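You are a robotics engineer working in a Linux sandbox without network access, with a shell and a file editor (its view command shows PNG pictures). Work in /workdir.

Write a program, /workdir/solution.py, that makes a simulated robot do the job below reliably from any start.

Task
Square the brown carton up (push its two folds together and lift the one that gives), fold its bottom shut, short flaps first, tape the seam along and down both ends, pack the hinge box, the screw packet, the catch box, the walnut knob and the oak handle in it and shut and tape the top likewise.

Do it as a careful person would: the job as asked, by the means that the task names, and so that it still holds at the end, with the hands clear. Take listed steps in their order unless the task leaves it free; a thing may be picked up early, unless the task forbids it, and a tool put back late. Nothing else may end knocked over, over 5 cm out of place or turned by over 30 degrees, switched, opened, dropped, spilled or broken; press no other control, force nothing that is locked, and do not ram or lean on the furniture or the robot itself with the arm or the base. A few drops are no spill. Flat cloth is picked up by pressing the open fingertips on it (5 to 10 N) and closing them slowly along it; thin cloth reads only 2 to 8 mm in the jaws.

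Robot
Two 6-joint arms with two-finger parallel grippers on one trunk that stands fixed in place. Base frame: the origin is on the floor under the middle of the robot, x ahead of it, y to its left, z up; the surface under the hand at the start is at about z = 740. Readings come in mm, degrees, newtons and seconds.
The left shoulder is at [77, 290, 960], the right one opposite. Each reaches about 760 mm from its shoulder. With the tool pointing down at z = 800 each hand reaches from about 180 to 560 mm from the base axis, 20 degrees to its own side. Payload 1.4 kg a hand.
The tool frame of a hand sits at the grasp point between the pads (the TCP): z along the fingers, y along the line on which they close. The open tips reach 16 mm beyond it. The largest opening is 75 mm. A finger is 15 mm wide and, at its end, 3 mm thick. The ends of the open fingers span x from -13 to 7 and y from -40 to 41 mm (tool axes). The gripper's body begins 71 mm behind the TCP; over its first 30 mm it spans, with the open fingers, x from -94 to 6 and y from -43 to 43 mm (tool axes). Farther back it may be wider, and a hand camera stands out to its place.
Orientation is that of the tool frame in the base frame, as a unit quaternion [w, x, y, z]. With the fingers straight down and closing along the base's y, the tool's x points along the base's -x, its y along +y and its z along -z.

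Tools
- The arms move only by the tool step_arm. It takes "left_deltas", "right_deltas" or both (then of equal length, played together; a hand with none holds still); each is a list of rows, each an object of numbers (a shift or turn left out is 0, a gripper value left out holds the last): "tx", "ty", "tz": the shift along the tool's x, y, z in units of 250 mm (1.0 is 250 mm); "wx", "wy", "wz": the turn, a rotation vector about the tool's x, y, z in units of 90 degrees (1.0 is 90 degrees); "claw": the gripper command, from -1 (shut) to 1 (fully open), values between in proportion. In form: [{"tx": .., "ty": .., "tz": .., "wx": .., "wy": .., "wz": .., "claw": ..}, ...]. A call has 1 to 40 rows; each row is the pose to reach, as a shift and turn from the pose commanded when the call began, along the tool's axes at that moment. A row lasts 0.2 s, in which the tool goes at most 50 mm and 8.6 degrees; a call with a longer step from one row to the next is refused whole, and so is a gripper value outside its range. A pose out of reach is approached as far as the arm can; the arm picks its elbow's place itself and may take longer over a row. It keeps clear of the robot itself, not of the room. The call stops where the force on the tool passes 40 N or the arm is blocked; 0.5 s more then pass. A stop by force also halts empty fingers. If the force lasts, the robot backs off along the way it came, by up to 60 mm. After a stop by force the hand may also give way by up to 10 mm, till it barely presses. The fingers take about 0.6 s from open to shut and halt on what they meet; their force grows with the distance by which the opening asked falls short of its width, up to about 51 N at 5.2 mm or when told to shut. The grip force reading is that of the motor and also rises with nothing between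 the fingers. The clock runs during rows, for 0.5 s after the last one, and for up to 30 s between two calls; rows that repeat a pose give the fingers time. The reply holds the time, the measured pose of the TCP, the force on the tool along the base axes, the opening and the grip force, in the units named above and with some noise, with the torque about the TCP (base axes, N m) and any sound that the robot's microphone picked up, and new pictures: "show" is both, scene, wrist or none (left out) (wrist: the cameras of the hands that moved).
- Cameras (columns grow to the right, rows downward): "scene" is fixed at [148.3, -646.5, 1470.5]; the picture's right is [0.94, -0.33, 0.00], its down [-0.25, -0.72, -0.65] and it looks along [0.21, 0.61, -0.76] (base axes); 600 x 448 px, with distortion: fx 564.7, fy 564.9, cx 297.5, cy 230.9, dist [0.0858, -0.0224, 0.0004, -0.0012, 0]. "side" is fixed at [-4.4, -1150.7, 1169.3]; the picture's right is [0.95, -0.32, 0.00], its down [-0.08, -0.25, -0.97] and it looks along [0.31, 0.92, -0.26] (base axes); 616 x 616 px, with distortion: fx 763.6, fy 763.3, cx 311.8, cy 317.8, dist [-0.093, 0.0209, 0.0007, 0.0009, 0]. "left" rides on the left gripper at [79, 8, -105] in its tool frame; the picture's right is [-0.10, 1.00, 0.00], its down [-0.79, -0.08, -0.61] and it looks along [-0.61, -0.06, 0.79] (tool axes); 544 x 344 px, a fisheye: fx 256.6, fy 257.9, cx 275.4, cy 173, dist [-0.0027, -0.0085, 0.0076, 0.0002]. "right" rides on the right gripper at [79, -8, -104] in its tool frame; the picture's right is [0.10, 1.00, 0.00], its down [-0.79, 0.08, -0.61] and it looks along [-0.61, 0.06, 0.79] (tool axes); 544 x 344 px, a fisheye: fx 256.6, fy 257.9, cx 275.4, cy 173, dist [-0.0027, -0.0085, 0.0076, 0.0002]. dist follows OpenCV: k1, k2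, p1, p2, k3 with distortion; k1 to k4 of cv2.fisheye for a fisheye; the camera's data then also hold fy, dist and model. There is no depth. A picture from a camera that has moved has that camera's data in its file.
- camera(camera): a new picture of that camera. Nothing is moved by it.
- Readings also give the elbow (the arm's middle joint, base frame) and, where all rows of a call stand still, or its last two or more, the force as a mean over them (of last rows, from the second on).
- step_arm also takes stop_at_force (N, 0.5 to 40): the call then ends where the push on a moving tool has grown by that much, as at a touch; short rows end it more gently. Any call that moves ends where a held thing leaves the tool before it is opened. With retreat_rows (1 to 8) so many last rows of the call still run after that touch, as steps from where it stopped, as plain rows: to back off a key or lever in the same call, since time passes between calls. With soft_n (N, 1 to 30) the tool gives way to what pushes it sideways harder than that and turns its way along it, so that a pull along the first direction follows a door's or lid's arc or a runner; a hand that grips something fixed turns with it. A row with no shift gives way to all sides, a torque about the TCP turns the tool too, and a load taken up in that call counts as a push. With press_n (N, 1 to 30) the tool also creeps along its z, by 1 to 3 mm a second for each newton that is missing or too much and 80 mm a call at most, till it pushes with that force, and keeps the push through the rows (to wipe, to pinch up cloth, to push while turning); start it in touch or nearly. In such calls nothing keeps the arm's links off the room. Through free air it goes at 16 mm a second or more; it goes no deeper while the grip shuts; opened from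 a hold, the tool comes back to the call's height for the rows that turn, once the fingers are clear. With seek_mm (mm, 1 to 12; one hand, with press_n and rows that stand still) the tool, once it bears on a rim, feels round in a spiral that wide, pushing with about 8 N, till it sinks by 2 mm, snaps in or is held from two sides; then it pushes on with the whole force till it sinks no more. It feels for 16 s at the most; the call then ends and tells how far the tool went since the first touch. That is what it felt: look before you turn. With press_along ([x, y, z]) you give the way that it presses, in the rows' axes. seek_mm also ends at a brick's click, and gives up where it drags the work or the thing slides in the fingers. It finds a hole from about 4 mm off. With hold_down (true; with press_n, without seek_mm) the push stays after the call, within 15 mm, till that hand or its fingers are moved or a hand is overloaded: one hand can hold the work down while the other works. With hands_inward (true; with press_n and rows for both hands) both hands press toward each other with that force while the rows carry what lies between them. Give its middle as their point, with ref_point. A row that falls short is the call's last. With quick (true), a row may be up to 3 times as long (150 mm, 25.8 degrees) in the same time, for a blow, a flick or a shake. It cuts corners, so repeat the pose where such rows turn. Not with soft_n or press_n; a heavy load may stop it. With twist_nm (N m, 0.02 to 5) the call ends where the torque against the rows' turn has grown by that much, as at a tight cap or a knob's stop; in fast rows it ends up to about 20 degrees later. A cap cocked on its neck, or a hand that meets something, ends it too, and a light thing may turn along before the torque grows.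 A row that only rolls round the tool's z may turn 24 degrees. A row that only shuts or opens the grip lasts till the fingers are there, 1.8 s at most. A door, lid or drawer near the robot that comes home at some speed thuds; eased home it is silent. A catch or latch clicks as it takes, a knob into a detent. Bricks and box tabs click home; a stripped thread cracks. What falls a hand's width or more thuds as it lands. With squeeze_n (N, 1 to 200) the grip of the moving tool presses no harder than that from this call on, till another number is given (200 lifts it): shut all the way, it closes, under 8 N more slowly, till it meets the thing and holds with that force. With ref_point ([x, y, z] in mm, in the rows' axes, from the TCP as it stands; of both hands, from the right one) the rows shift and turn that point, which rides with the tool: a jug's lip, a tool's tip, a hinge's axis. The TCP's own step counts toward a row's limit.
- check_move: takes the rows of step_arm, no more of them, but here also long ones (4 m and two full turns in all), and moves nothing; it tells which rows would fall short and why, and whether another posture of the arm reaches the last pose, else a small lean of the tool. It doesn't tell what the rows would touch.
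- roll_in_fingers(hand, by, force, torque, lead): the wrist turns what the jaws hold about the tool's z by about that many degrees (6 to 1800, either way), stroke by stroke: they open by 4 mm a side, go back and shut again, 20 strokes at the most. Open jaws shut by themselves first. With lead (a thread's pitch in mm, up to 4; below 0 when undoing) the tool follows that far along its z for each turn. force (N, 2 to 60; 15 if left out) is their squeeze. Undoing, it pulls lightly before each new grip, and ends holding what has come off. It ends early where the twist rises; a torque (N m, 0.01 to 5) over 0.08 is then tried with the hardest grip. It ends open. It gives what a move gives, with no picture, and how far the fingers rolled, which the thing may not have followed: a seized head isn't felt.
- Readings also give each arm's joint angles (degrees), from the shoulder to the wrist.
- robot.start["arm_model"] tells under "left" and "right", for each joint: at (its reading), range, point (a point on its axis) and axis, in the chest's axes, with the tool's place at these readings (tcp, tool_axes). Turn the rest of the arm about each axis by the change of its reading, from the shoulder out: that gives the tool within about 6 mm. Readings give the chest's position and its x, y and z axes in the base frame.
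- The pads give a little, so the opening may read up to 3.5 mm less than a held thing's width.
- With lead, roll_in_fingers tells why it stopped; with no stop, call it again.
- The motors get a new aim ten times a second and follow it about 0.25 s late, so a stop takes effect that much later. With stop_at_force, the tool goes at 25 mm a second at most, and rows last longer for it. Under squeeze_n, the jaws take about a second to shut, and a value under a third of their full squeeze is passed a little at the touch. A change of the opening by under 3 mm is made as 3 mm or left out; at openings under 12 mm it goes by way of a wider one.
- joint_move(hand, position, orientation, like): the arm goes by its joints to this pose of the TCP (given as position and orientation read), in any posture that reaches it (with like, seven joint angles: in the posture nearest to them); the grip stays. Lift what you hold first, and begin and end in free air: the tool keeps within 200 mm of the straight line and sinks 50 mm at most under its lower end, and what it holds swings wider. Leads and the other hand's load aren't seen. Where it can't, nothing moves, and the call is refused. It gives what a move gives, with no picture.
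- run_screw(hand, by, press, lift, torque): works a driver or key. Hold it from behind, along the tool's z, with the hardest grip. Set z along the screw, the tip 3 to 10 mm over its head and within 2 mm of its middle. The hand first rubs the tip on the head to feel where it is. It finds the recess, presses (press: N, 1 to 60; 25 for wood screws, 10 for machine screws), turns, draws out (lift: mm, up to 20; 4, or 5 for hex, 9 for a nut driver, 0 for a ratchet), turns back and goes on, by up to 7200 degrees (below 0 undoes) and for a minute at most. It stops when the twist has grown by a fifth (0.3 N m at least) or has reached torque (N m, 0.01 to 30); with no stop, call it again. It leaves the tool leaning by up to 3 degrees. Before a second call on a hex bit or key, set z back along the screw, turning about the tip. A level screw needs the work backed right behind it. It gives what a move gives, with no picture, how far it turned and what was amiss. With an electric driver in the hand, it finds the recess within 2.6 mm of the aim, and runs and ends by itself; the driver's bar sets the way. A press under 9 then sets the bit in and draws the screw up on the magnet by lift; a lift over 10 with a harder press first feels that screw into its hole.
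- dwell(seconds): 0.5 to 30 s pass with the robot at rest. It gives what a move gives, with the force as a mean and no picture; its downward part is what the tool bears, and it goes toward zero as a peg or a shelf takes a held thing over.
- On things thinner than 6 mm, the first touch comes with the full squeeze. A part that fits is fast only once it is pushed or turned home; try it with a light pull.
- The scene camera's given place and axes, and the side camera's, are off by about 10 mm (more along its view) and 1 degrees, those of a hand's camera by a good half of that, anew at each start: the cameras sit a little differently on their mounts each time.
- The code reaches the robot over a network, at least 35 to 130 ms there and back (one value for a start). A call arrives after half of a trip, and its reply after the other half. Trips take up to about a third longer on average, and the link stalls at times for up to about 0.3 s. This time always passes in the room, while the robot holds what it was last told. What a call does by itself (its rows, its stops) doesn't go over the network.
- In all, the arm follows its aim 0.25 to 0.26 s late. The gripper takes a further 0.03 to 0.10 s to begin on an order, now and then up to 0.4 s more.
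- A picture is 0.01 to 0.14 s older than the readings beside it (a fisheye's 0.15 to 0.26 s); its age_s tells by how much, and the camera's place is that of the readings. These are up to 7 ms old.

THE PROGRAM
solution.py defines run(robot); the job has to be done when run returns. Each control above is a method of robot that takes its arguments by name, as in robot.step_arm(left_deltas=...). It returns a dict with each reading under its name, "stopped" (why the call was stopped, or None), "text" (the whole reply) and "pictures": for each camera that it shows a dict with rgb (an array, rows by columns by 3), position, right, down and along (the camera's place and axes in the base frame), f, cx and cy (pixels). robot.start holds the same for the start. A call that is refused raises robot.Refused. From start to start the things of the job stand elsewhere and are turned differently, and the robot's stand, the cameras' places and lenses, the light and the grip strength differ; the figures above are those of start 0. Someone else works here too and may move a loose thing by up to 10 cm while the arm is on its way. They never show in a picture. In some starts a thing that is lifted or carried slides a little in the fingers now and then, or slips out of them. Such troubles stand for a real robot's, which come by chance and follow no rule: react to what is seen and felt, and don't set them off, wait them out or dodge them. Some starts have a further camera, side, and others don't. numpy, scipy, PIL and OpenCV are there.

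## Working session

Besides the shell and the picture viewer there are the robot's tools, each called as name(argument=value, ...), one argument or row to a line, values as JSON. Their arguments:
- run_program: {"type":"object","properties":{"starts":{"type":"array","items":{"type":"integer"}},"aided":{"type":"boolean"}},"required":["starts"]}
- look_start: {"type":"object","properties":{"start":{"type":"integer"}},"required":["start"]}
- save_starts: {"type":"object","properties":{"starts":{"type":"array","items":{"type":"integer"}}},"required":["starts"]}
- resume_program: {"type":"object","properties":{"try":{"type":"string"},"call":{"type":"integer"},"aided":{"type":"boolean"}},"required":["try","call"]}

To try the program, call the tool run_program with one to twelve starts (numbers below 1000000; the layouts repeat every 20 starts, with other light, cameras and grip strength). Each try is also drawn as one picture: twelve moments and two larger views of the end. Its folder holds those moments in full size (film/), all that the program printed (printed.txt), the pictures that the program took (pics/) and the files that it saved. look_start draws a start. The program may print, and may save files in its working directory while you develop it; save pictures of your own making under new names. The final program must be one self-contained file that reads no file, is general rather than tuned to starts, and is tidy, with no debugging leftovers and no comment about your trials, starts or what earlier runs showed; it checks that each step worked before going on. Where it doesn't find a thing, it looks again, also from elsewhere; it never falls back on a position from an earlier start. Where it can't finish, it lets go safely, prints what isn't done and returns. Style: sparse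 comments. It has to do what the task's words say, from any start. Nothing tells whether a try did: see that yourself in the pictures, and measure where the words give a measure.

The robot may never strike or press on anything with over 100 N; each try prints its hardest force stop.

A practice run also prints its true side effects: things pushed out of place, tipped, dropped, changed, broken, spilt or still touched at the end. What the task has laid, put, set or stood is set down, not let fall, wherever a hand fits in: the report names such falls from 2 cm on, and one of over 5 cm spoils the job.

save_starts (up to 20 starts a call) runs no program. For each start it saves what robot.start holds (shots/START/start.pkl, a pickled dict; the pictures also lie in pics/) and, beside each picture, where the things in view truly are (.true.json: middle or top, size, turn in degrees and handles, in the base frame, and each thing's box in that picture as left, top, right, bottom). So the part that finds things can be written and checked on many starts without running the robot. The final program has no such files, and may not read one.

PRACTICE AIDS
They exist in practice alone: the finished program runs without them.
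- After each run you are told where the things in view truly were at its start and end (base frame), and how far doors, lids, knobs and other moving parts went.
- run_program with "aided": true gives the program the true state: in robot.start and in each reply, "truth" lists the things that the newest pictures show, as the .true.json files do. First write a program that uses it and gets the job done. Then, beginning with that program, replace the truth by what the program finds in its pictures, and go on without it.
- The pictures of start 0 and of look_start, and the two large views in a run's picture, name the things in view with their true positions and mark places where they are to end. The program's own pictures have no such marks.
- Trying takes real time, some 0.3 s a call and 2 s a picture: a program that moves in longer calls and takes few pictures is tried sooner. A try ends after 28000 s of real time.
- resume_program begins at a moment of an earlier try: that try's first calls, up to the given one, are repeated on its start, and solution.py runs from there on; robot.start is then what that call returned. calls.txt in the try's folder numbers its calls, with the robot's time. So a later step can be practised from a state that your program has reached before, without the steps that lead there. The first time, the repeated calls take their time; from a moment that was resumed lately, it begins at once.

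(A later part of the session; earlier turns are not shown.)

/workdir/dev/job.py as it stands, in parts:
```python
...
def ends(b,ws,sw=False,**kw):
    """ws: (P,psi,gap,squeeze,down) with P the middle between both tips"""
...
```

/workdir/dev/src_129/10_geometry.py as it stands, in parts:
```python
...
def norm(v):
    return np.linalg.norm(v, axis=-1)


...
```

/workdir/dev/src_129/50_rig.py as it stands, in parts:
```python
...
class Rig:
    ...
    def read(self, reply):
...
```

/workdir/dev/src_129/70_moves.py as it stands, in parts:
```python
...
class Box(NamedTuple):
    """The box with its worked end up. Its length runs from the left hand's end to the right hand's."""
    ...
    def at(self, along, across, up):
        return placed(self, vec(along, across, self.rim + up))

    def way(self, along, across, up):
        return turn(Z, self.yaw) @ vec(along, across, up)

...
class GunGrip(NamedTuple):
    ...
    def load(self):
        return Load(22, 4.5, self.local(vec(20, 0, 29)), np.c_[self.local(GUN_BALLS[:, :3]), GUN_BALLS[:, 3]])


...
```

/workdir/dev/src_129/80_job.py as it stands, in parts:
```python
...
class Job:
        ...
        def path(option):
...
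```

View /workdir/runs/129_start182/film.png

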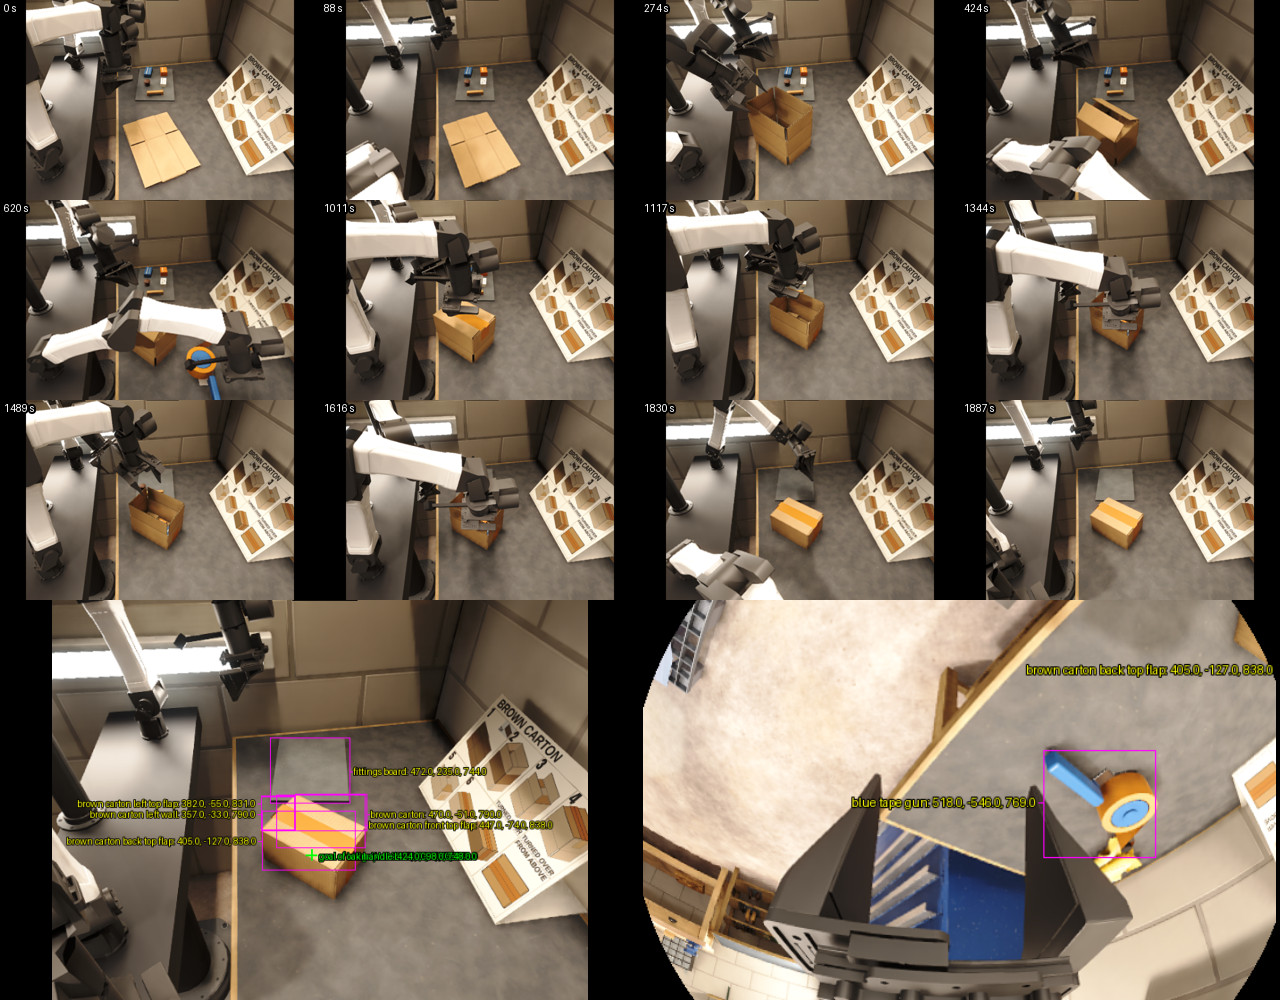

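```bash
cd /workdir && cat > dev/ends.py <<'E'
"""rectified end walls and top of the finished carton, from the program's last pictures"""
import sys,glob,json,cv2,numpy as np
sys.path.insert(0,'/workdir'); import solution as S
T={180:(408,-119,-49),181:(384,-123,-50),182:(424,-98,-44),185:(422,-105,-43),186:(403,-110,-42),170:(410,-87,-44),171:(388,-123,-45),172:(423,-112,-44),173:(407,-106,-45),175:(403,-102,-44),179:(381,-133,-49),187:(385,-117,-43)}
tiles=[]
for k,(x,y,yaw) in T.items():
    b=S.Box(x,y,yaw,99); files=sorted(glob.glob(f'/workdir/runs/129_start{k}/pics/*.png'),key=lambda f:int(f.split('/')[-1].split('_')[0]))
    row=[]
    for cam,c,n,half in (('left',b.at(-95,0,-49),b.way(-1,0,0),85),('scene',b.at(0,0,-20),S.Z,130),('right',b.at(95,0,-49),b.way(1,0,0),85)):
        f=[f for f in files if f.endswith(cam+'.png')][-1]; L=json.load(open(f[:-3]+'json')); im=cv2.imread(f)
        p=np.array(L['position']); R=np.array([L['right'],L['down'],L['along']]); d=(c-p)/np.linalg.norm(c-p)
        u=np.cross(d,S.Z); u/=np.linalg.norm(u); v=np.cross(d,u); g=np.linspace(-half,half,210)
        P=((c+g[None,:,None]*u+g[20:-20,None,None]*v-p)@R.T).reshape(-1,1,3); K=np.array([[L['f'],0,L['cx']],[0,L.get('fy',L['f']),L['cy']],[0,0,1]])
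        px=(cv2.fisheye.projectPoints if L.get('model')=='fisheye' else cv2.projectPoints)(P,np.zeros(3),np.zeros(3),K,np.array(L['dist'],float))[0].reshape(170,210,2).astype(np.float32)
        t=cv2.remap(im,px[...,0],px[...,1],cv2.INTER_CUBIC); t=np.uint8(np.clip(t*min(2.2,190/np.median(t[60:110,60:150,2])),0,255)); row.append(t)
    t=np.hstack(row+[np.zeros((170,8,3),np.uint8)]); cv2.putText(t,str(k),(215,16),0,.55,(0,255,255),2); tiles.append(t)
cv2.imwrite('/workdir/v/m.png',np.vstack([np.hstack(tiles[i:i+2]) for i in range(0,len(tiles),2)]))
E
python3 dev/ends.py
```

```text
(no output)
```

View /workdir/v/m.png

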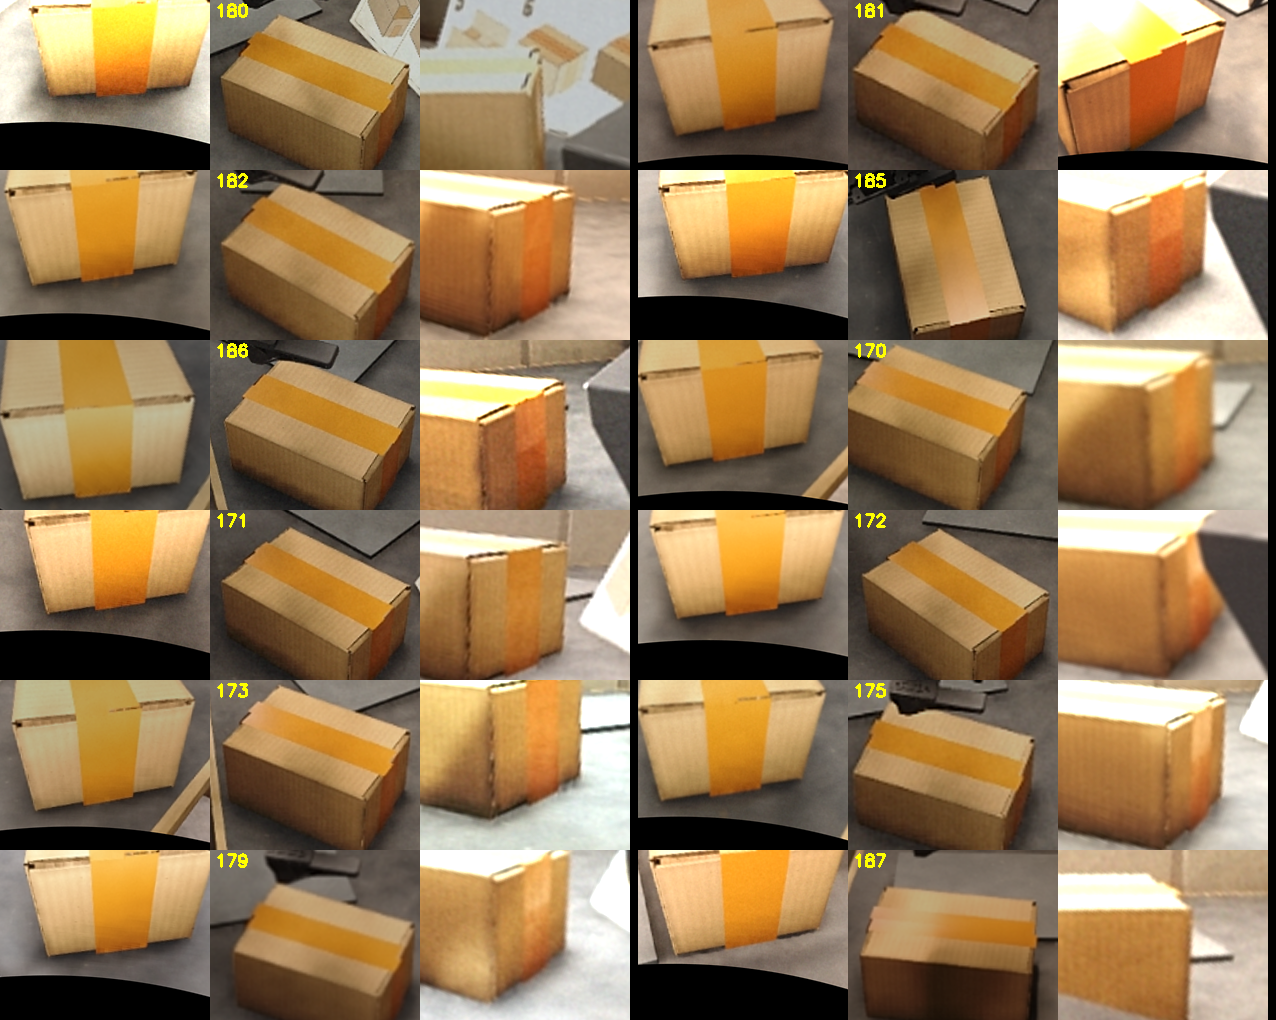

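```bash
cd /workdir && cat > /tmp/f.py <<'E'
import sys,glob,json,cv2,numpy as np
sys.path.insert(0,'/workdir'); import solution as S
b=S.Box(385,-117,-43,99); c=b.at(95,0,-49); n=b.way(1,0,0)
files=sorted(glob.glob('/workdir/runs/129_start187/pics/*.png'),key=lambda f:int(f.split('/')[-1].split('_')[0]))
for f in files[-14:]:
    p=np.array(json.load(open(f[:-3]+'json'))['position']); print(f.split('/')[-1],round((p-c)@n/np.linalg.norm(p-c),2),end='; ')
cv2.imwrite('/workdir/v/m.png',cv2.imread('/workdir/runs/129_start187/film.png')[600:])
E
python3 /tmp/f.py; cmp solution.py dev/final_129.py && echo same
```

```text
505_right.png -0.04; 507_left.png -0.55; 508_scene.png 0.03; 511_right.png -0.05; 516_left.png -0.85; 517_right.png 0.37; 518_scene.png 0.03; 559_right.png -0.46; 561_left.png -0.57; 562_scene.png 0.03; 564_left.png -0.9; 566_right.png 0.48; 568_right.png -0.21; 570_right.png -0.2; same
```

View /workdir/v/m.png

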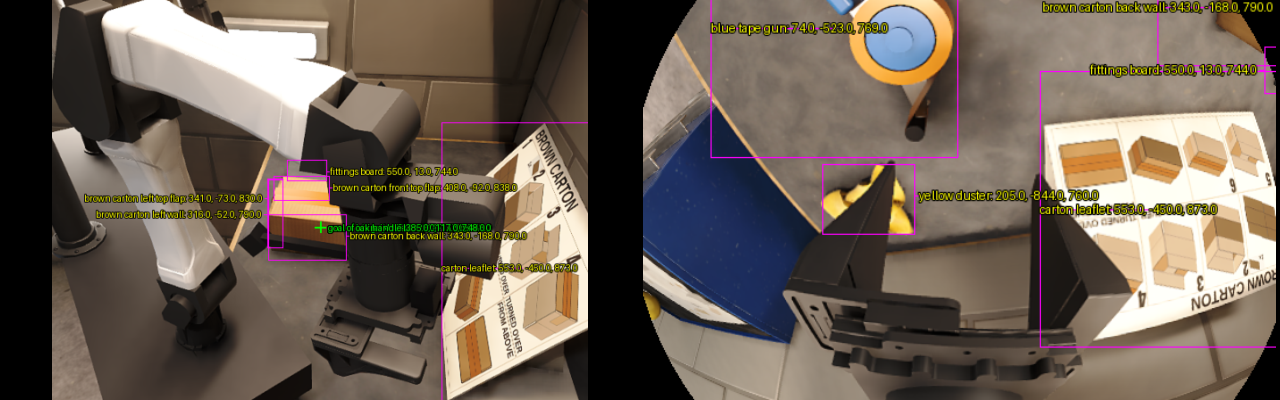

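run_program(
  starts=[183,184,188,189,174,176,177,178],
)

```text
start 183: the program ran to its end; ended at 1107 s after 471 calls; force stops 0; side effects: none; picture: runs/130_start183/film.png
truly, at the start (base frame, mm): brown carton middle [397.0, -117.0, 742.0], turned -92.0 degrees; hinge box middle [420.0, 314.0, 761.0], turned 48.0 degrees; brown carton inside top [354.0, -115.0, 808.0], turned -92.0 degrees; screw packet middle [499.0, 263.0, 763.0], turned 59.0 degrees; catch box middle [436.0, 181.0, 759.0], turned 52.0 degrees; walnut knob middle [353.0, 226.0, 765.0], turned -36.0 degrees; oak handle middle [342.0, 129.0, 760.0], turned -30.0 degrees; fittings board middle [404.0, 214.0, 744.0], turned -36.0 degrees; brown carton left bottom flap middle [320.0, -84.0, 748.0], turned to 0.0 degrees (shut 90.0, open 0.0); brown carton front bottom flap middle [315.0, -114.0, 742.0], turned to 0.0 degrees (shut 90.0, open 0.0); brown carton left wall middle [397.0, -87.0, 748.0], turned to 2.0 degrees (shut 90.0, open 0.0); brown carton back bottom flap middle [311.0, -244.0, 750.0], turned to 0.0 degrees (shut 90.0, open 0.0); brown carton back wall middle [393.0, -246.0, 750.0], turned to 178.0 degrees (shut 90.0, open 0.0); brown carton left top flap middle [475.0, -89.0, 748.0], turned to 0.0 degrees (shut 90.0, open 0.0); brown carton right bottom flap middle [314.0, -274.0, 744.0], turned to -0.0 degrees (shut 90.0, open 0.0); brown carton front top flap middle [478.0, -119.0, 742.0], turned to 0.0 degrees (shut 90.0, open 0.0)
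truly, at the end (base frame, mm): brown carton middle [473.0, -49.0, 790.0], turned -44.0 degrees; hinge box middle [458.0, -152.0, 760.0], turned 46.0 degrees; brown carton inside top [427.0, -98.0, 748.0], turned -44.0 degrees; screw packet middle [442.0, -100.0, 759.0], turned 46.0 degrees; catch box middle [370.0, -75.0, 758.0], turned 46.0 degrees; walnut knob middle [409.0, -139.0, 761.0], turned 28.0 degrees; oak handle middle [407.0, -88.0, 759.0], turned 46.0 degrees; fittings board middle [404.0, 214.0, 744.0], turned -36.0 degrees; blue tape gun middle [406.0, -490.0, 769.0], turned -3.0 degrees; brown carton left wall middle [359.0, -33.0, 790.0], turned to 87.2 degrees (shut 90.0, open 0.0); brown carton left top flap middle [384.0, -54.0, 831.0], turned to 95.1 degrees (shut 90.0, open 0.0); brown carton front top flap middle [450.0, -73.0, 838.0], turned to 90.6 degrees (shut 90.0, open 0.0); brown carton left bottom flap middle [384.0, -55.0, 746.0], turned to 89.8 degrees (shut 90.0, open 0.0); brown carton back top flap middle [408.0, -126.0, 838.0], turned to 90.4 degrees (shut 90.0, open 0.0); brown carton front bottom flap middle [450.0, -73.0, 742.0], turned to 90.1 degrees (shut 90.0, open 0.0)
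truly, parts that move: brown carton left bottom flap turns from 90 (shut) to 0 (open) degrees: 0 at the start, 0 to 164.8 on the way, 89.8 at the end; brown carton front bottom flap turns from 90 (shut) to 0 (open) degrees: 0 at the start, -1.5 to 90.7 on the way, 90.1 at the end; brown carton left wall turns from 90 (shut) to 0 (open) degrees: 2 at the start, 2 to 135 on the way, 87.2 at the end; brown carton back bottom flap turns from 90 (shut) to 0 (open) degrees: 0 at the start, -22.6 to 90.7 on the way, 90.1 at the end; brown carton back wall turns from 90 (shut) to 0 (open) degrees: 178 at the start, 45 to 178 on the way, 92.8 at the end; brown carton left top flap turns from 90 (shut) to 0 (open) degrees: 0 at the start, -3.7 to 159.2 on the way, 95.1 at the end; brown carton right bottom flap turns from 90 (shut) to 0 (open) degrees: -0 at the start, -0 to 166.1 on the way, 89.8 at the end; brown carton front top flap turns from 90 (shut) to 0 (open) degrees: 0 at the start, -14.4 to 90.6 on the way, 90.6 at the end
The carton is packed and taped.

start 184: the program ran to its end; ended at 1118 s after 455 calls; force stops 0; side effects: none; picture: runs/130_start184/film.png
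truly, at the start (base frame, mm): brown carton middle [357.0, -202.0, 742.0], turned -98.0 degrees; hinge box middle [494.0, 306.0, 761.0], turned 52.0 degrees; brown carton inside top [315.0, -196.0, 808.0], turned -98.0 degrees; screw packet middle [576.0, 261.0, 763.0], turned 63.0 degrees; catch box middle [520.0, 175.0, 759.0], turned 56.0 degrees; walnut knob middle [434.0, 214.0, 765.0], turned -32.0 degrees; oak handle middle [430.0, 116.0, 760.0], turned -26.0 degrees; brown carton left bottom flap middle [284.0, -162.0, 748.0], turned to 0.0 degrees (shut 90.0, open 0.0); brown carton left wall middle [361.0, -172.0, 748.0], turned to 2.0 degrees (shut 90.0, open 0.0); brown carton front bottom flap middle [276.0, -191.0, 742.0], turned to 0.0 degrees (shut 90.0, open 0.0); brown carton left top flap middle [438.0, -183.0, 748.0], turned to 0.0 degrees (shut 90.0, open 0.0); brown carton front top flap middle [438.0, -213.0, 742.0], turned to 0.0 degrees (shut 90.0, open 0.0); brown carton back bottom flap middle [259.0, -320.0, 750.0], turned to 0.0 degrees (shut 90.0, open 0.0); brown carton back wall middle [339.0, -331.0, 750.0], turned to 178.0 degrees (shut 90.0, open 0.0); brown carton right bottom flap middle [258.0, -350.0, 744.0], turned to -0.0 degrees (shut 90.0, open 0.0); brown carton right wall middle [335.0, -361.0, 744.0], turned to 2.0 degrees (shut 90.0, open 0.0)
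truly, at the end (base frame, mm): brown carton middle [430.0, -76.0, 790.0], turned -43.0 degrees; hinge box middle [424.0, -180.0, 760.0], turned 45.0 degrees; brown carton inside top [385.0, -125.0, 748.0], turned -43.0 degrees; screw packet middle [403.0, -128.0, 761.0], turned 48.0 degrees; catch box middle [331.0, -103.0, 758.0], turned 50.0 degrees; walnut knob middle [371.0, -166.0, 761.0], turned 33.0 degrees; oak handle middle [369.0, -117.0, 758.0], turned 48.0 degrees; blue tape gun middle [334.0, -500.0, 769.0], turned -18.0 degrees; fittings board middle [485.0, 206.0, 744.0], turned -32.0 degrees; brown carton left wall middle [316.0, -61.0, 790.0], turned to 87.3 degrees (shut 90.0, open 0.0); brown carton left top flap middle [341.0, -82.0, 831.0], turned to 95.5 degrees (shut 90.0, open 0.0); brown carton front top flap middle [407.0, -100.0, 838.0], turned to 90.6 degrees (shut 90.0, open 0.0); brown carton back wall middle [343.0, -177.0, 790.0], turned to 92.7 degrees (shut 90.0, open 0.0); brown carton left bottom flap middle [341.0, -82.0, 746.0], turned to 89.8 degrees (shut 90.0, open 0.0); brown carton back top flap middle [366.0, -153.0, 838.0], turned to 90.4 degrees (shut 90.0, open 0.0)
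truly, parts that move: brown carton left bottom flap turns from 90 (shut) to 0 (open) degrees: 0 at the start, 0 to 165.5 on the way, 89.8 at the end; brown carton left wall turns from 90 (shut) to 0 (open) degrees: 2 at the start, 2 to 135 on the way, 87.3 at the end; brown carton front bottom flap turns from 90 (shut) to 0 (open) degrees: 0 at the start, -1.5 to 90.7 on the way, 90.1 at the end; brown carton left top flap turns from 90 (shut) to 0 (open) degrees: 0 at the start, -3.2 to 158.8 on the way, 95.5 at the end; brown carton front top flap turns from 90 (shut) to 0 (open) degrees: 0 at the start, -12.9 to 90.6 on the way, 90.6 at the end; brown carton back bottom flap turns from 90 (shut) to 0 (open) degrees: 0 at the start, -13.2 to 90.7 on the way, 90.1 at the end; brown carton back wall turns from 90 (shut) to 0 (open) degrees: 178 at the start, 45 to 178 on the way, 92.7 at the end; brown carton right bottom flap turns from 90 (shut) to 0 (open) degrees: -0 at the start, -0 to 166.9 on the way, 89.8 at the end
The carton is packed and taped.

start 188: the program ran to its end; ended at 1188 s after 468 calls; force stops 0; side effects: none; picture: runs/130_start188/film.png
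truly, at the start (base frame, mm): brown carton middle [465.0, -179.0, 742.0], turned -92.0 degrees; hinge box middle [516.0, 198.0, 761.0], turned 154.0 degrees; brown carton inside top [423.0, -178.0, 808.0], turned -92.0 degrees; screw packet middle [544.0, 288.0, 763.0], turned 165.0 degrees; catch box middle [639.0, 250.0, 759.0], turned 158.0 degrees; walnut knob middle [618.0, 158.0, 765.0], turned 70.0 degrees; oak handle middle [714.0, 173.0, 760.0], turned 76.0 degrees; brown carton left bottom flap middle [388.0, -146.0, 748.0], turned to 0.0 degrees (shut 90.0, open 0.0); brown carton front bottom flap middle [384.0, -176.0, 742.0], turned to 0.0 degrees (shut 90.0, open 0.0); brown carton left wall middle [466.0, -149.0, 748.0], turned to 2.0 degrees (shut 90.0, open 0.0); brown carton back bottom flap middle [380.0, -306.0, 750.0], turned to 0.0 degrees (shut 90.0, open 0.0); brown carton left top flap middle [543.0, -151.0, 748.0], turned to 0.0 degrees (shut 90.0, open 0.0); brown carton right bottom flap middle [383.0, -336.0, 744.0], turned to -0.0 degrees (shut 90.0, open 0.0); brown carton back wall middle [461.0, -309.0, 750.0], turned to 178.0 degrees (shut 90.0, open 0.0); brown carton front top flap middle [546.0, -181.0, 742.0], turned to 0.0 degrees (shut 90.0, open 0.0); brown carton right wall middle [460.0, -339.0, 744.0], turned to 2.0 degrees (shut 90.0, open 0.0)
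truly, at the end (base frame, mm): brown carton middle [475.0, -36.0, 790.0], turned -44.0 degrees; hinge box middle [468.0, -141.0, 760.0], turned -136.0 degrees; brown carton inside top [428.0, -84.0, 748.0], turned -44.0 degrees; screw packet middle [447.0, -88.0, 761.0], turned -134.0 degrees; catch box middle [373.0, -68.0, 758.0], turned -129.0 degrees; walnut knob middle [411.0, -132.0, 761.0], turned 127.0 degrees; oak handle middle [413.0, -76.0, 758.0], turned 47.0 degrees; brown carton left wall middle [361.0, -19.0, 790.0], turned to 87.0 degrees (shut 90.0, open 0.0); brown carton left top flap middle [386.0, -41.0, 830.0], turned to 96.7 degrees (shut 90.0, open 0.0); blue tape gun middle [444.0, -555.0, 769.0], turned 18.0 degrees; brown carton front top flap middle [452.0, -60.0, 838.0], turned to 90.6 degrees (shut 90.0, open 0.0); brown carton left bottom flap middle [386.0, -41.0, 746.0], turned to 89.8 degrees (shut 90.0, open 0.0); fittings board middle [616.0, 210.0, 744.0], turned 70.0 degrees; brown carton back top flap middle [409.0, -113.0, 838.0], turned to 90.4 degrees (shut 90.0, open 0.0); brown carton front bottom flap middle [452.0, -60.0, 742.0], turned to 90.2 degrees (shut 90.0, open 0.0)
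truly, parts that move: brown carton left bottom flap turns from 90 (shut) to 0 (open) degrees: 0 at the start, 0 to 166 on the way, 89.8 at the end; brown carton front bottom flap turns from 90 (shut) to 0 (open) degrees: 0 at the start, -1.5 to 90.7 on the way, 90.2 at the end; brown carton left wall turns from 90 (shut) to 0 (open) degrees: 2 at the start, 2 to 135 on the way, 87 at the end; brown carton back bottom flap turns from 90 (shut) to 0 (open) degrees: 0 at the start, -17.6 to 90.8 on the way, 90.2 at the end; brown carton left top flap turns from 90 (shut) to 0 (open) degrees: 0 at the start, -0.2 to 159.5 on the way, 96.7 at the end; brown carton right bottom flap turns from 90 (shut) to 0 (open) degrees: -0 at the start, -0 to 167.8 on the way, 89.8 at the end; brown carton back wall turns from 90 (shut) to 0 (open) degrees: 178 at the start, 45 to 178 on the way, 93 at the end; brown carton front top flap turns from 90 (shut) to 0 (open) degrees: 0 at the start, -14.9 to 90.6 on the way, 90.6 at the end
The carton is packed and taped.

start 189: the program ran to its end; ended at 1159 s after 489 calls; force stops 0; side effects: none; picture: runs/130_start189/film.png
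truly, at the start (base frame, mm): brown carton middle [334.0, -55.0, 742.0], turned -65.0 degrees; hinge box middle [580.0, 366.0, 761.0], turned -11.0 degrees; brown carton inside top [296.0, -73.0, 808.0], turned -65.0 degrees; screw packet middle [576.0, 272.0, 763.0], turned 0.0 degrees; catch box middle [474.0, 283.0, 759.0], turned -7.0 degrees; walnut knob middle [470.0, 377.0, 765.0], turned -95.0 degrees; oak handle middle [381.0, 337.0, 760.0], turned -89.0 degrees; brown carton left bottom flap middle [251.0, -61.0, 748.0], turned to 0.0 degrees (shut 90.0, open 0.0); brown carton left wall middle [322.0, -28.0, 748.0], turned to 2.0 degrees (shut 90.0, open 0.0); brown carton front bottom flap middle [261.0, -89.0, 742.0], turned to 0.0 degrees (shut 90.0, open 0.0); brown carton left top flap middle [392.0, 5.0, 748.0], turned to 0.0 degrees (shut 90.0, open 0.0); brown carton front top flap middle [408.0, -21.0, 742.0], turned to 0.0 degrees (shut 90.0, open 0.0); brown carton back wall middle [389.0, -173.0, 750.0], turned to 178.0 degrees (shut 90.0, open 0.0); brown carton back bottom flap middle [316.0, -207.0, 750.0], turned to 0.0 degrees (shut 90.0, open 0.0); fittings board middle [486.0, 328.0, 744.0], turned -95.0 degrees; brown carton back top flap middle [463.0, -138.0, 750.0], turned to 0.0 degrees (shut 90.0, open 0.0)
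truly, at the end (base frame, mm): brown carton middle [438.0, -63.0, 790.0], turned -44.0 degrees; hinge box middle [426.0, -163.0, 760.0], turned 46.0 degrees; brown carton inside top [391.0, -112.0, 748.0], turned -44.0 degrees; screw packet middle [406.0, -109.0, 759.0], turned 46.0 degrees; catch box middle [332.0, -87.0, 758.0], turned 47.0 degrees; walnut knob middle [373.0, -148.0, 761.0], turned -65.0 degrees; oak handle middle [370.0, -101.0, 758.0], turned -134.0 degrees; fittings board middle [486.0, 328.0, 744.0], turned -95.0 degrees; brown carton left wall middle [321.0, -44.0, 790.0], turned to 90.9 degrees (shut 90.0, open 0.0); brown carton left top flap middle [344.0, -67.0, 832.0], turned to 93.4 degrees (shut 90.0, open 0.0); blue tape gun middle [446.0, -383.0, 769.0], turned 15.0 degrees; brown carton front top flap middle [415.0, -87.0, 838.0], turned to 90.6 degrees (shut 90.0, open 0.0); brown carton left bottom flap middle [344.0, -67.0, 746.0], turned to 89.9 degrees (shut 90.0, open 0.0); brown carton back wall middle [343.0, -158.0, 790.0], turned to 89.1 degrees (shut 90.0, open 0.0); brown carton back top flap middle [366.0, -134.0, 838.0], turned to 90.5 degrees (shut 90.0, open 0.0)
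truly, parts that move: brown carton left bottom flap turns from 90 (shut) to 0 (open) degrees: 0 at the start, 0 to 166.5 on the way, 89.9 at the end; brown carton left wall turns from 90 (shut) to 0 (open) degrees: 2 at the start, 2 to 135 on the way, 90.9 at the end; brown carton front bottom flap turns from 90 (shut) to 0 (open) degrees: 0 at the start, -1.5 to 91 on the way, 90.3 at the end; brown carton left top flap turns from 90 (shut) to 0 (open) degrees: 0 at the start, -2.3 to 156.5 on the way, 93.4 at the end; brown carton front top flap turns from 90 (shut) to 0 (open) degrees: 0 at the start, -13.2 to 90.6 on the way, 90.6 at the end; brown carton back wall turns from 90 (shut) to 0 (open) degrees: 178 at the start, 45 to 178 on the way, 89.1 at the end; brown carton back bottom flap turns from 90 (shut) to 0 (open) degrees: 0 at the start, -15.4 to 91 on the way, 90.3 at the end; brown carton back top flap turns from 90 (shut) to 0 (open) degrees: 0 at the start, -2.5 to 90.6 on the way, 90.5 at the end
The carton is packed and taped.

start 174: the program ran to its end; ended at 1643 s after 677 calls; force stops 1, the hardest at 40 N; side effects: none; picture: runs/130_start174/film.png
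truly, at the start (base frame, mm): brown carton middle [410.0, -203.0, 742.0], turned -75.0 degrees; hinge box middle [518.0, 298.0, 761.0], turned 61.0 degrees; brown carton inside top [369.0, -214.0, 808.0], turned -75.0 degrees; screw packet middle [607.0, 266.0, 763.0], turned 72.0 degrees; catch box middle [564.0, 172.0, 759.0], turned 65.0 degrees; walnut knob middle [473.0, 198.0, 765.0], turned -23.0 degrees; oak handle middle [484.0, 101.0, 760.0], turned -17.0 degrees; brown carton left bottom flap middle [327.0, -195.0, 748.0], turned to 0.0 degrees (shut 90.0, open 0.0); brown carton left wall middle [402.0, -174.0, 748.0], turned to 2.0 degrees (shut 90.0, open 0.0); brown carton front bottom flap middle [332.0, -225.0, 742.0], turned to 0.0 degrees (shut 90.0, open 0.0); brown carton left top flap middle [477.0, -154.0, 748.0], turned to 0.0 degrees (shut 90.0, open 0.0); brown carton front top flap middle [489.0, -182.0, 742.0], turned to 0.0 degrees (shut 90.0, open 0.0); brown carton back bottom flap middle [366.0, -350.0, 750.0], turned to 0.0 degrees (shut 90.0, open 0.0); brown carton back wall middle [444.0, -329.0, 750.0], turned to 178.0 degrees (shut 90.0, open 0.0); brown carton right bottom flap middle [377.0, -378.0, 744.0], turned to -0.0 degrees (shut 90.0, open 0.0); brown carton right wall middle [452.0, -358.0, 744.0], turned to 2.0 degrees (shut 90.0, open 0.0)
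truly, at the end (base frame, mm): brown carton middle [454.0, -36.0, 790.0], turned -44.0 degrees; hinge box middle [455.0, -144.0, 760.0], turned 48.0 degrees; brown carton inside top [408.0, -84.0, 748.0], turned -44.0 degrees; screw packet middle [425.0, -82.0, 759.0], turned 44.0 degrees; catch box middle [350.0, -60.0, 758.0], turned 45.0 degrees; walnut knob middle [386.0, -128.0, 761.0], turned -37.0 degrees; oak handle middle [390.0, -74.0, 758.0], turned 46.0 degrees; blue tape gun middle [382.0, -510.0, 769.0], turned -1.0 degrees; brown carton left wall middle [340.0, -19.0, 790.0], turned to 87.0 degrees (shut 90.0, open 0.0); brown carton left top flap middle [365.0, -41.0, 831.0], turned to 94.7 degrees (shut 90.0, open 0.0); fittings board middle [525.0, 198.0, 744.0], turned -23.0 degrees; brown carton front top flap middle [431.0, -60.0, 838.0], turned to 90.5 degrees (shut 90.0, open 0.0); brown carton left bottom flap middle [365.0, -41.0, 746.0], turned to 89.9 degrees (shut 90.0, open 0.0); brown carton back top flap middle [389.0, -113.0, 838.0], turned to 90.5 degrees (shut 90.0, open 0.0); brown carton front bottom flap middle [431.0, -60.0, 742.0], turned to 90.3 degrees (shut 90.0, open 0.0)
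truly, parts that move: brown carton left bottom flap turns from 90 (shut) to 0 (open) degrees: 0 at the start, 0 to 167.4 on the way, 89.9 at the end; brown carton left wall turns from 90 (shut) to 0 (open) degrees: 2 at the start, 2 to 125.3 on the way, 87 at the end; brown carton front bottom flap turns from 90 (shut) to 0 (open) degrees: 0 at the start, -1.5 to 91 on the way, 90.3 at the end; brown carton left top flap turns from 90 (shut) to 0 (open) degrees: 0 at the start, -4 to 157.6 on the way, 94.7 at the end; brown carton front top flap turns from 90 (shut) to 0 (open) degrees: 0 at the start, -11.3 to 90.5 on the way, 90.5 at the end; brown carton back bottom flap turns from 90 (shut) to 0 (open) degrees: 0 at the start, -25 to 91 on the way, 90.3 at the end; brown carton back wall turns from 90 (shut) to 0 (open) degrees: 178 at the start, 54.7 to 178 on the way, 93 at the end; brown carton right bottom flap turns from 90 (shut) to 0 (open) degrees: -0 at the start, -1.3 to 168.9 on the way, 89.9 at the end
Trying to square the carton: a move ended early: stopped in row 5 (left hand): the force on the tool passed its limit at 40 N (the readings are from after the stop); the commanded pose is now the measured one.
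Trying to square the carton: a pose is out of the left arm's reach.
Trying to pack the hinge box: the hinge box is not between the fingers.
Trying to pack the hinge box: the hinge box is not under the hand.
Trying to pack the hinge box: a pose is out of the left arm's reach.
Trying to pack the hinge box: a pose is out of the left arm's reach.
Trying to pack the hinge box: a pose is out of the left arm's reach.
The carton is packed and taped.

start 176: the program ran to its end; ended at 1123 s after 471 calls; force stops 0; side effects: none; picture: runs/130_start176/film.png
truly, at the start (base frame, mm): brown carton middle [290.0, -52.0, 742.0], turned -91.0 degrees; hinge box middle [481.0, 255.0, 761.0], turned -10.0 degrees; brown carton inside top [248.0, -51.0, 808.0], turned -91.0 degrees; screw packet middle [478.0, 161.0, 763.0], turned 1.0 degrees; catch box middle [376.0, 171.0, 759.0], turned -6.0 degrees; walnut knob middle [371.0, 266.0, 765.0], turned -94.0 degrees; oak handle middle [283.0, 225.0, 760.0], turned -88.0 degrees; brown carton left wall middle [291.0, -22.0, 748.0], turned to 2.0 degrees (shut 90.0, open 0.0); brown carton left bottom flap middle [214.0, -20.0, 748.0], turned to 0.0 degrees (shut 90.0, open 0.0); brown carton front bottom flap middle [209.0, -50.0, 742.0], turned to 0.0 degrees (shut 90.0, open 0.0); brown carton left top flap middle [368.0, -23.0, 748.0], turned to 0.0 degrees (shut 90.0, open 0.0); brown carton front top flap middle [372.0, -53.0, 742.0], turned to 0.0 degrees (shut 90.0, open 0.0); brown carton back wall middle [288.0, -182.0, 750.0], turned to 178.0 degrees (shut 90.0, open 0.0); fittings board middle [387.0, 216.0, 744.0], turned -94.0 degrees; brown carton back bottom flap middle [207.0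, -180.0, 750.0], turned to 0.0 degrees (shut 90.0, open 0.0); brown carton back top flap middle [369.0, -183.0, 750.0], turned to 0.0 degrees (shut 90.0, open 0.0)
truly, at the end (base frame, mm): brown carton middle [450.0, -43.0, 790.0], turned -44.0 degrees; hinge box middle [443.0, -142.0, 760.0], turned 46.0 degrees; brown carton inside top [403.0, -91.0, 748.0], turned -44.0 degrees; screw packet middle [423.0, -91.0, 761.0], turned 47.0 degrees; catch box middle [348.0, -66.0, 758.0], turned 46.0 degrees; walnut knob middle [386.0, -130.0, 761.0], turned -49.0 degrees; oak handle middle [386.0, -80.0, 758.0], turned 48.0 degrees; fittings board middle [388.0, 216.0, 744.0], turned -94.0 degrees; blue tape gun middle [386.0, -451.0, 769.0], turned -4.0 degrees; brown carton left wall middle [335.0, -25.0, 790.0], turned to 87.9 degrees (shut 90.0, open 0.0); brown carton left top flap middle [360.0, -47.0, 833.0], turned to 92.7 degrees (shut 90.0, open 0.0); brown carton front top flap middle [426.0, -67.0, 838.0], turned to 90.5 degrees (shut 90.0, open 0.0); brown carton left bottom flap middle [360.0, -47.0, 746.0], turned to 89.8 degrees (shut 90.0, open 0.0); brown carton back top flap middle [383.0, -118.0, 838.0], turned to 90.4 degrees (shut 90.0, open 0.0); brown carton front bottom flap middle [426.0, -67.0, 742.0], turned to 90.2 degrees (shut 90.0, open 0.0); brown carton back wall middle [360.0, -142.0, 790.0], turned to 92.1 degrees (shut 90.0, open 0.0)
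truly, parts that move: brown carton left wall turns from 90 (shut) to 0 (open) degrees: 2 at the start, 2 to 135 on the way, 87.9 at the end; brown carton left bottom flap turns from 90 (shut) to 0 (open) degrees: 0 at the start, 0 to 165.4 on the way, 89.8 at the end; brown carton front bottom flap turns from 90 (shut) to 0 (open) degrees: 0 at the start, 0 to 90.8 on the way, 90.2 at the end; brown carton left top flap turns from 90 (shut) to 0 (open) degrees: 0 at the start, -2.8 to 155.1 on the way, 92.7 at the end; brown carton front top flap turns from 90 (shut) to 0 (open) degrees: 0 at the start, -10.4 to 90.5 on the way, 90.5 at the end; brown carton back wall turns from 90 (shut) to 0 (open) degrees: 178 at the start, 45 to 178 on the way, 92.1 at the end; brown carton back bottom flap turns from 90 (shut) to 0 (open) degrees: 0 at the start, -16.1 to 90.8 on the way, 90.2 at the end; brown carton back top flap turns from 90 (shut) to 0 (open) degrees: 0 at the start, -2.2 to 90.5 on the way, 90.4 at the end
The carton is packed and taped.

start 177: the program ran to its end; ended at 1166 s after 476 calls; force stops 0; side effects: none; picture: runs/130_start177/film.png
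truly, at the start (base frame, mm): brown carton middle [422.0, -147.0, 742.0], turned -100.0 degrees; hinge box middle [694.0, 85.0, 761.0], turned -89.0 degrees; brown carton inside top [380.0, -140.0, 808.0], turned -100.0 degrees; screw packet middle [601.0, 69.0, 763.0], turned -78.0 degrees; catch box middle [591.0, 172.0, 759.0], turned -85.0 degrees; walnut knob middle [683.0, 195.0, 765.0], turned -173.0 degrees; oak handle middle [625.0, 274.0, 760.0], turned -167.0 degrees; brown carton back bottom flap middle [319.0, -261.0, 750.0], turned to 0.0 degrees (shut 90.0, open 0.0); brown carton front bottom flap middle [341.0, -133.0, 742.0], turned to 0.0 degrees (shut 90.0, open 0.0); brown carton left bottom flap middle [350.0, -104.0, 748.0], turned to 0.0 degrees (shut 90.0, open 0.0); brown carton back wall middle [399.0, -275.0, 750.0], turned to 178.0 degrees (shut 90.0, open 0.0); brown carton right bottom flap middle [317.0, -291.0, 744.0], turned to -0.0 degrees (shut 90.0, open 0.0); brown carton left wall middle [427.0, -118.0, 748.0], turned to 2.0 degrees (shut 90.0, open 0.0); brown carton right wall middle [394.0, -305.0, 744.0], turned to 2.0 degrees (shut 90.0, open 0.0); brown carton back top flap middle [479.0, -289.0, 750.0], turned to 0.0 degrees (shut 90.0, open 0.0); brown carton front top flap middle [502.0, -161.0, 742.0], turned to 0.0 degrees (shut 90.0, open 0.0)
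truly, at the end (base frame, mm): brown carton middle [471.0, -55.0, 790.0], turned -44.0 degrees; hinge box middle [463.0, -154.0, 760.0], turned 34.0 degrees; brown carton inside top [425.0, -103.0, 748.0], turned -44.0 degrees; screw packet middle [442.0, -109.0, 761.0], turned 41.0 degrees; catch box middle [369.0, -84.0, 758.0], turned 50.0 degrees; walnut knob middle [404.0, -146.0, 761.0], turned -96.0 degrees; oak handle middle [410.0, -91.0, 758.0], turned -134.0 degrees; blue tape gun middle [379.0, -485.0, 769.0], turned -13.0 degrees; brown carton left wall middle [358.0, -38.0, 790.0], turned to 87.0 degrees (shut 90.0, open 0.0); brown carton left top flap middle [382.0, -60.0, 830.0], turned to 96.6 degrees (shut 90.0, open 0.0); brown carton front top flap middle [448.0, -79.0, 838.0], turned to 90.6 degrees (shut 90.0, open 0.0); brown carton left bottom flap middle [383.0, -60.0, 746.0], turned to 89.8 degrees (shut 90.0, open 0.0); fittings board middle [638.0, 169.0, 744.0], turned -173.0 degrees; brown carton back top flap middle [406.0, -132.0, 838.0], turned to 90.4 degrees (shut 90.0, open 0.0); brown carton front bottom flap middle [448.0, -79.0, 742.0], turned to 90.1 degrees (shut 90.0, open 0.0); brown carton back wall middle [383.0, -155.0, 790.0], turned to 93.0 degrees (shut 90.0, open 0.0)
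truly, parts that move: brown carton back bottom flap turns from 90 (shut) to 0 (open) degrees: 0 at the start, -16.4 to 90.8 on the way, 90.1 at the end; brown carton front bottom flap turns from 90 (shut) to 0 (open) degrees: 0 at the start, -1.5 to 90.7 on the way, 90.1 at the end; brown carton left bottom flap turns from 90 (shut) to 0 (open) degrees: 0 at the start, 0 to 165.8 on the way, 89.8 at the end; brown carton back wall turns from 90 (shut) to 0 (open) degrees: 178 at the start, 45 to 178 on the way, 93 at the end; brown carton right bottom flap turns from 90 (shut) to 0 (open) degrees: -0 at the start, -0 to 168.1 on the way, 89.8 at the end; brown carton left wall turns from 90 (shut) to 0 (open) degrees: 2 at the start, 2 to 135 on the way, 87 at the end; brown carton right wall turns from 90 (shut) to 0 (open) degrees: 2 at the start, 2 to 135 on the way, 87 at the end; brown carton back top flap turns from 90 (shut) to 0 (open) degrees: 0 at the start, -2.6 to 90.4 on the way, 90.4 at the end
The carton is packed and taped.

start 178: the program ran to its end; ended at 1241 s after 499 calls; force stops 0; side effects: none; picture: runs/130_start178/film.png
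truly, at the start (base frame, mm): brown carton middle [474.0, -147.0, 742.0], turned -87.0 degrees; hinge box middle [442.0, 192.0, 761.0], turned 162.0 degrees; brown carton inside top [432.0, -149.0, 808.0], turned -87.0 degrees; screw packet middle [457.0, 285.0, 763.0], turned 173.0 degrees; catch box middle [558.0, 261.0, 759.0], turned 166.0 degrees; walnut knob middle [549.0, 167.0, 765.0], turned 78.0 degrees; oak handle middle [643.0, 196.0, 760.0], turned 84.0 degrees; brown carton left bottom flap middle [395.0, -121.0, 748.0], turned to 0.0 degrees (shut 90.0, open 0.0); brown carton front bottom flap middle [392.0, -151.0, 742.0], turned to 0.0 degrees (shut 90.0, open 0.0); brown carton back bottom flap middle [399.0, -281.0, 750.0], turned to 0.0 degrees (shut 90.0, open 0.0); brown carton left wall middle [472.0, -117.0, 748.0], turned to 2.0 degrees (shut 90.0, open 0.0); brown carton right bottom flap middle [404.0, -311.0, 744.0], turned to -0.0 degrees (shut 90.0, open 0.0); brown carton back wall middle [480.0, -277.0, 750.0], turned to 178.0 degrees (shut 90.0, open 0.0); brown carton right wall middle [482.0, -307.0, 744.0], turned to 2.0 degrees (shut 90.0, open 0.0); brown carton left top flap middle [549.0, -113.0, 748.0], turned to 0.0 degrees (shut 90.0, open 0.0); brown carton front top flap middle [555.0, -143.0, 742.0], turned to 0.0 degrees (shut 90.0, open 0.0)
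truly, at the end (base frame, mm): brown carton middle [451.0, -62.0, 790.0], turned -44.0 degrees; hinge box middle [447.0, -169.0, 760.0], turned -134.0 degrees; brown carton inside top [405.0, -110.0, 748.0], turned -44.0 degrees; screw packet middle [426.0, -115.0, 761.0], turned -132.0 degrees; catch box middle [350.0, -91.0, 758.0], turned -134.0 degrees; walnut knob middle [388.0, -158.0, 761.0], turned 141.0 degrees; oak handle middle [394.0, -106.0, 756.0], turned -132.0 degrees; fittings board middle [540.0, 218.0, 744.0], turned 78.0 degrees; brown carton left wall middle [337.0, -45.0, 790.0], turned to 87.0 degrees (shut 90.0, open 0.0); brown carton left top flap middle [362.0, -67.0, 831.0], turned to 95.1 degrees (shut 90.0, open 0.0); brown carton front top flap middle [428.0, -86.0, 838.0], turned to 90.5 degrees (shut 90.0, open 0.0); brown carton left bottom flap middle [362.0, -67.0, 746.0], turned to 89.8 degrees (shut 90.0, open 0.0); blue tape gun middle [513.0, -519.0, 769.0], turned 1.0 degrees; brown carton back top flap middle [386.0, -139.0, 838.0], turned to 90.4 degrees (shut 90.0, open 0.0); brown carton back wall middle [363.0, -162.0, 790.0], turned to 93.0 degrees (shut 90.0, open 0.0); brown carton front bottom flap middle [428.0, -86.0, 742.0], turned to 90.2 degrees (shut 90.0, open 0.0)
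truly, parts that move: brown carton left bottom flap turns from 90 (shut) to 0 (open) degrees: 0 at the start, 0 to 164.4 on the way, 89.8 at the end; brown carton front bottom flap turns from 90 (shut) to 0 (open) degrees: 0 at the start, -1.5 to 90.7 on the way, 90.2 at the end; brown carton back bottom flap turns from 90 (shut) to 0 (open) degrees: 0 at the start, -16.8 to 90.7 on the way, 90.2 at the end; brown carton left wall turns from 90 (shut) to 0 (open) degrees: 2 at the start, 2 to 135 on the way, 87 at the end; brown carton right bottom flap turns from 90 (shut) to 0 (open) degrees: -0 at the start, -0 to 167 on the way, 89.8 at the end; brown carton back wall turns from 90 (shut) to 0 (open) degrees: 178 at the start, 45 to 178 on the way, 93 at the end; brown carton right wall turns from 90 (shut) to 0 (open) degrees: 2 at the start, 2 to 135 on the way, 87 at the end; brown carton left top flap turns from 90 (shut) to 0 (open) degrees: 0 at the start, -3.5 to 158.1 on the way, 95.1 at the end
Trying to pack the walnut knob: the walnut knob is not under the hand.
Trying to pack the walnut knob: the walnut knob is not under the hand.
The carton is packed and taped.
```

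```bash
cd /workdir && python3 - <<'E'
s=open('dev/ends.py').read().split('\n')
s[3]="T={183:(427,-98,-44),184:(385,-125,-43),188:(428,-84,-44),189:(391,-112,-44),174:(408,-84,-44),176:(403,-91,-44),177:(425,-103,-44),178:(405,-110,-44),187:(385,-117,-43),180:(408,-119,-49)}"
s='\n'.join(s).replace("runs/129_start{k}","runs/1[23][90]_start{k}").replace("f=[f for f in files if f.endswith(cam+'.png')][-1];","last=max(i for i,f in enumerate(files) if f.endswith('scene.png')); f=max([f for f in files[last:] if f.endswith(cam+'.png')],key=lambda f:(lambda p:p@n/np.linalg.norm(p)**2)(np.array(json.load(open(f[:-3]+'json'))['position'])-c));")
open('dev/ends.py','w').write(s)
E
python3 dev/ends.py
```

```text
(no output)
```

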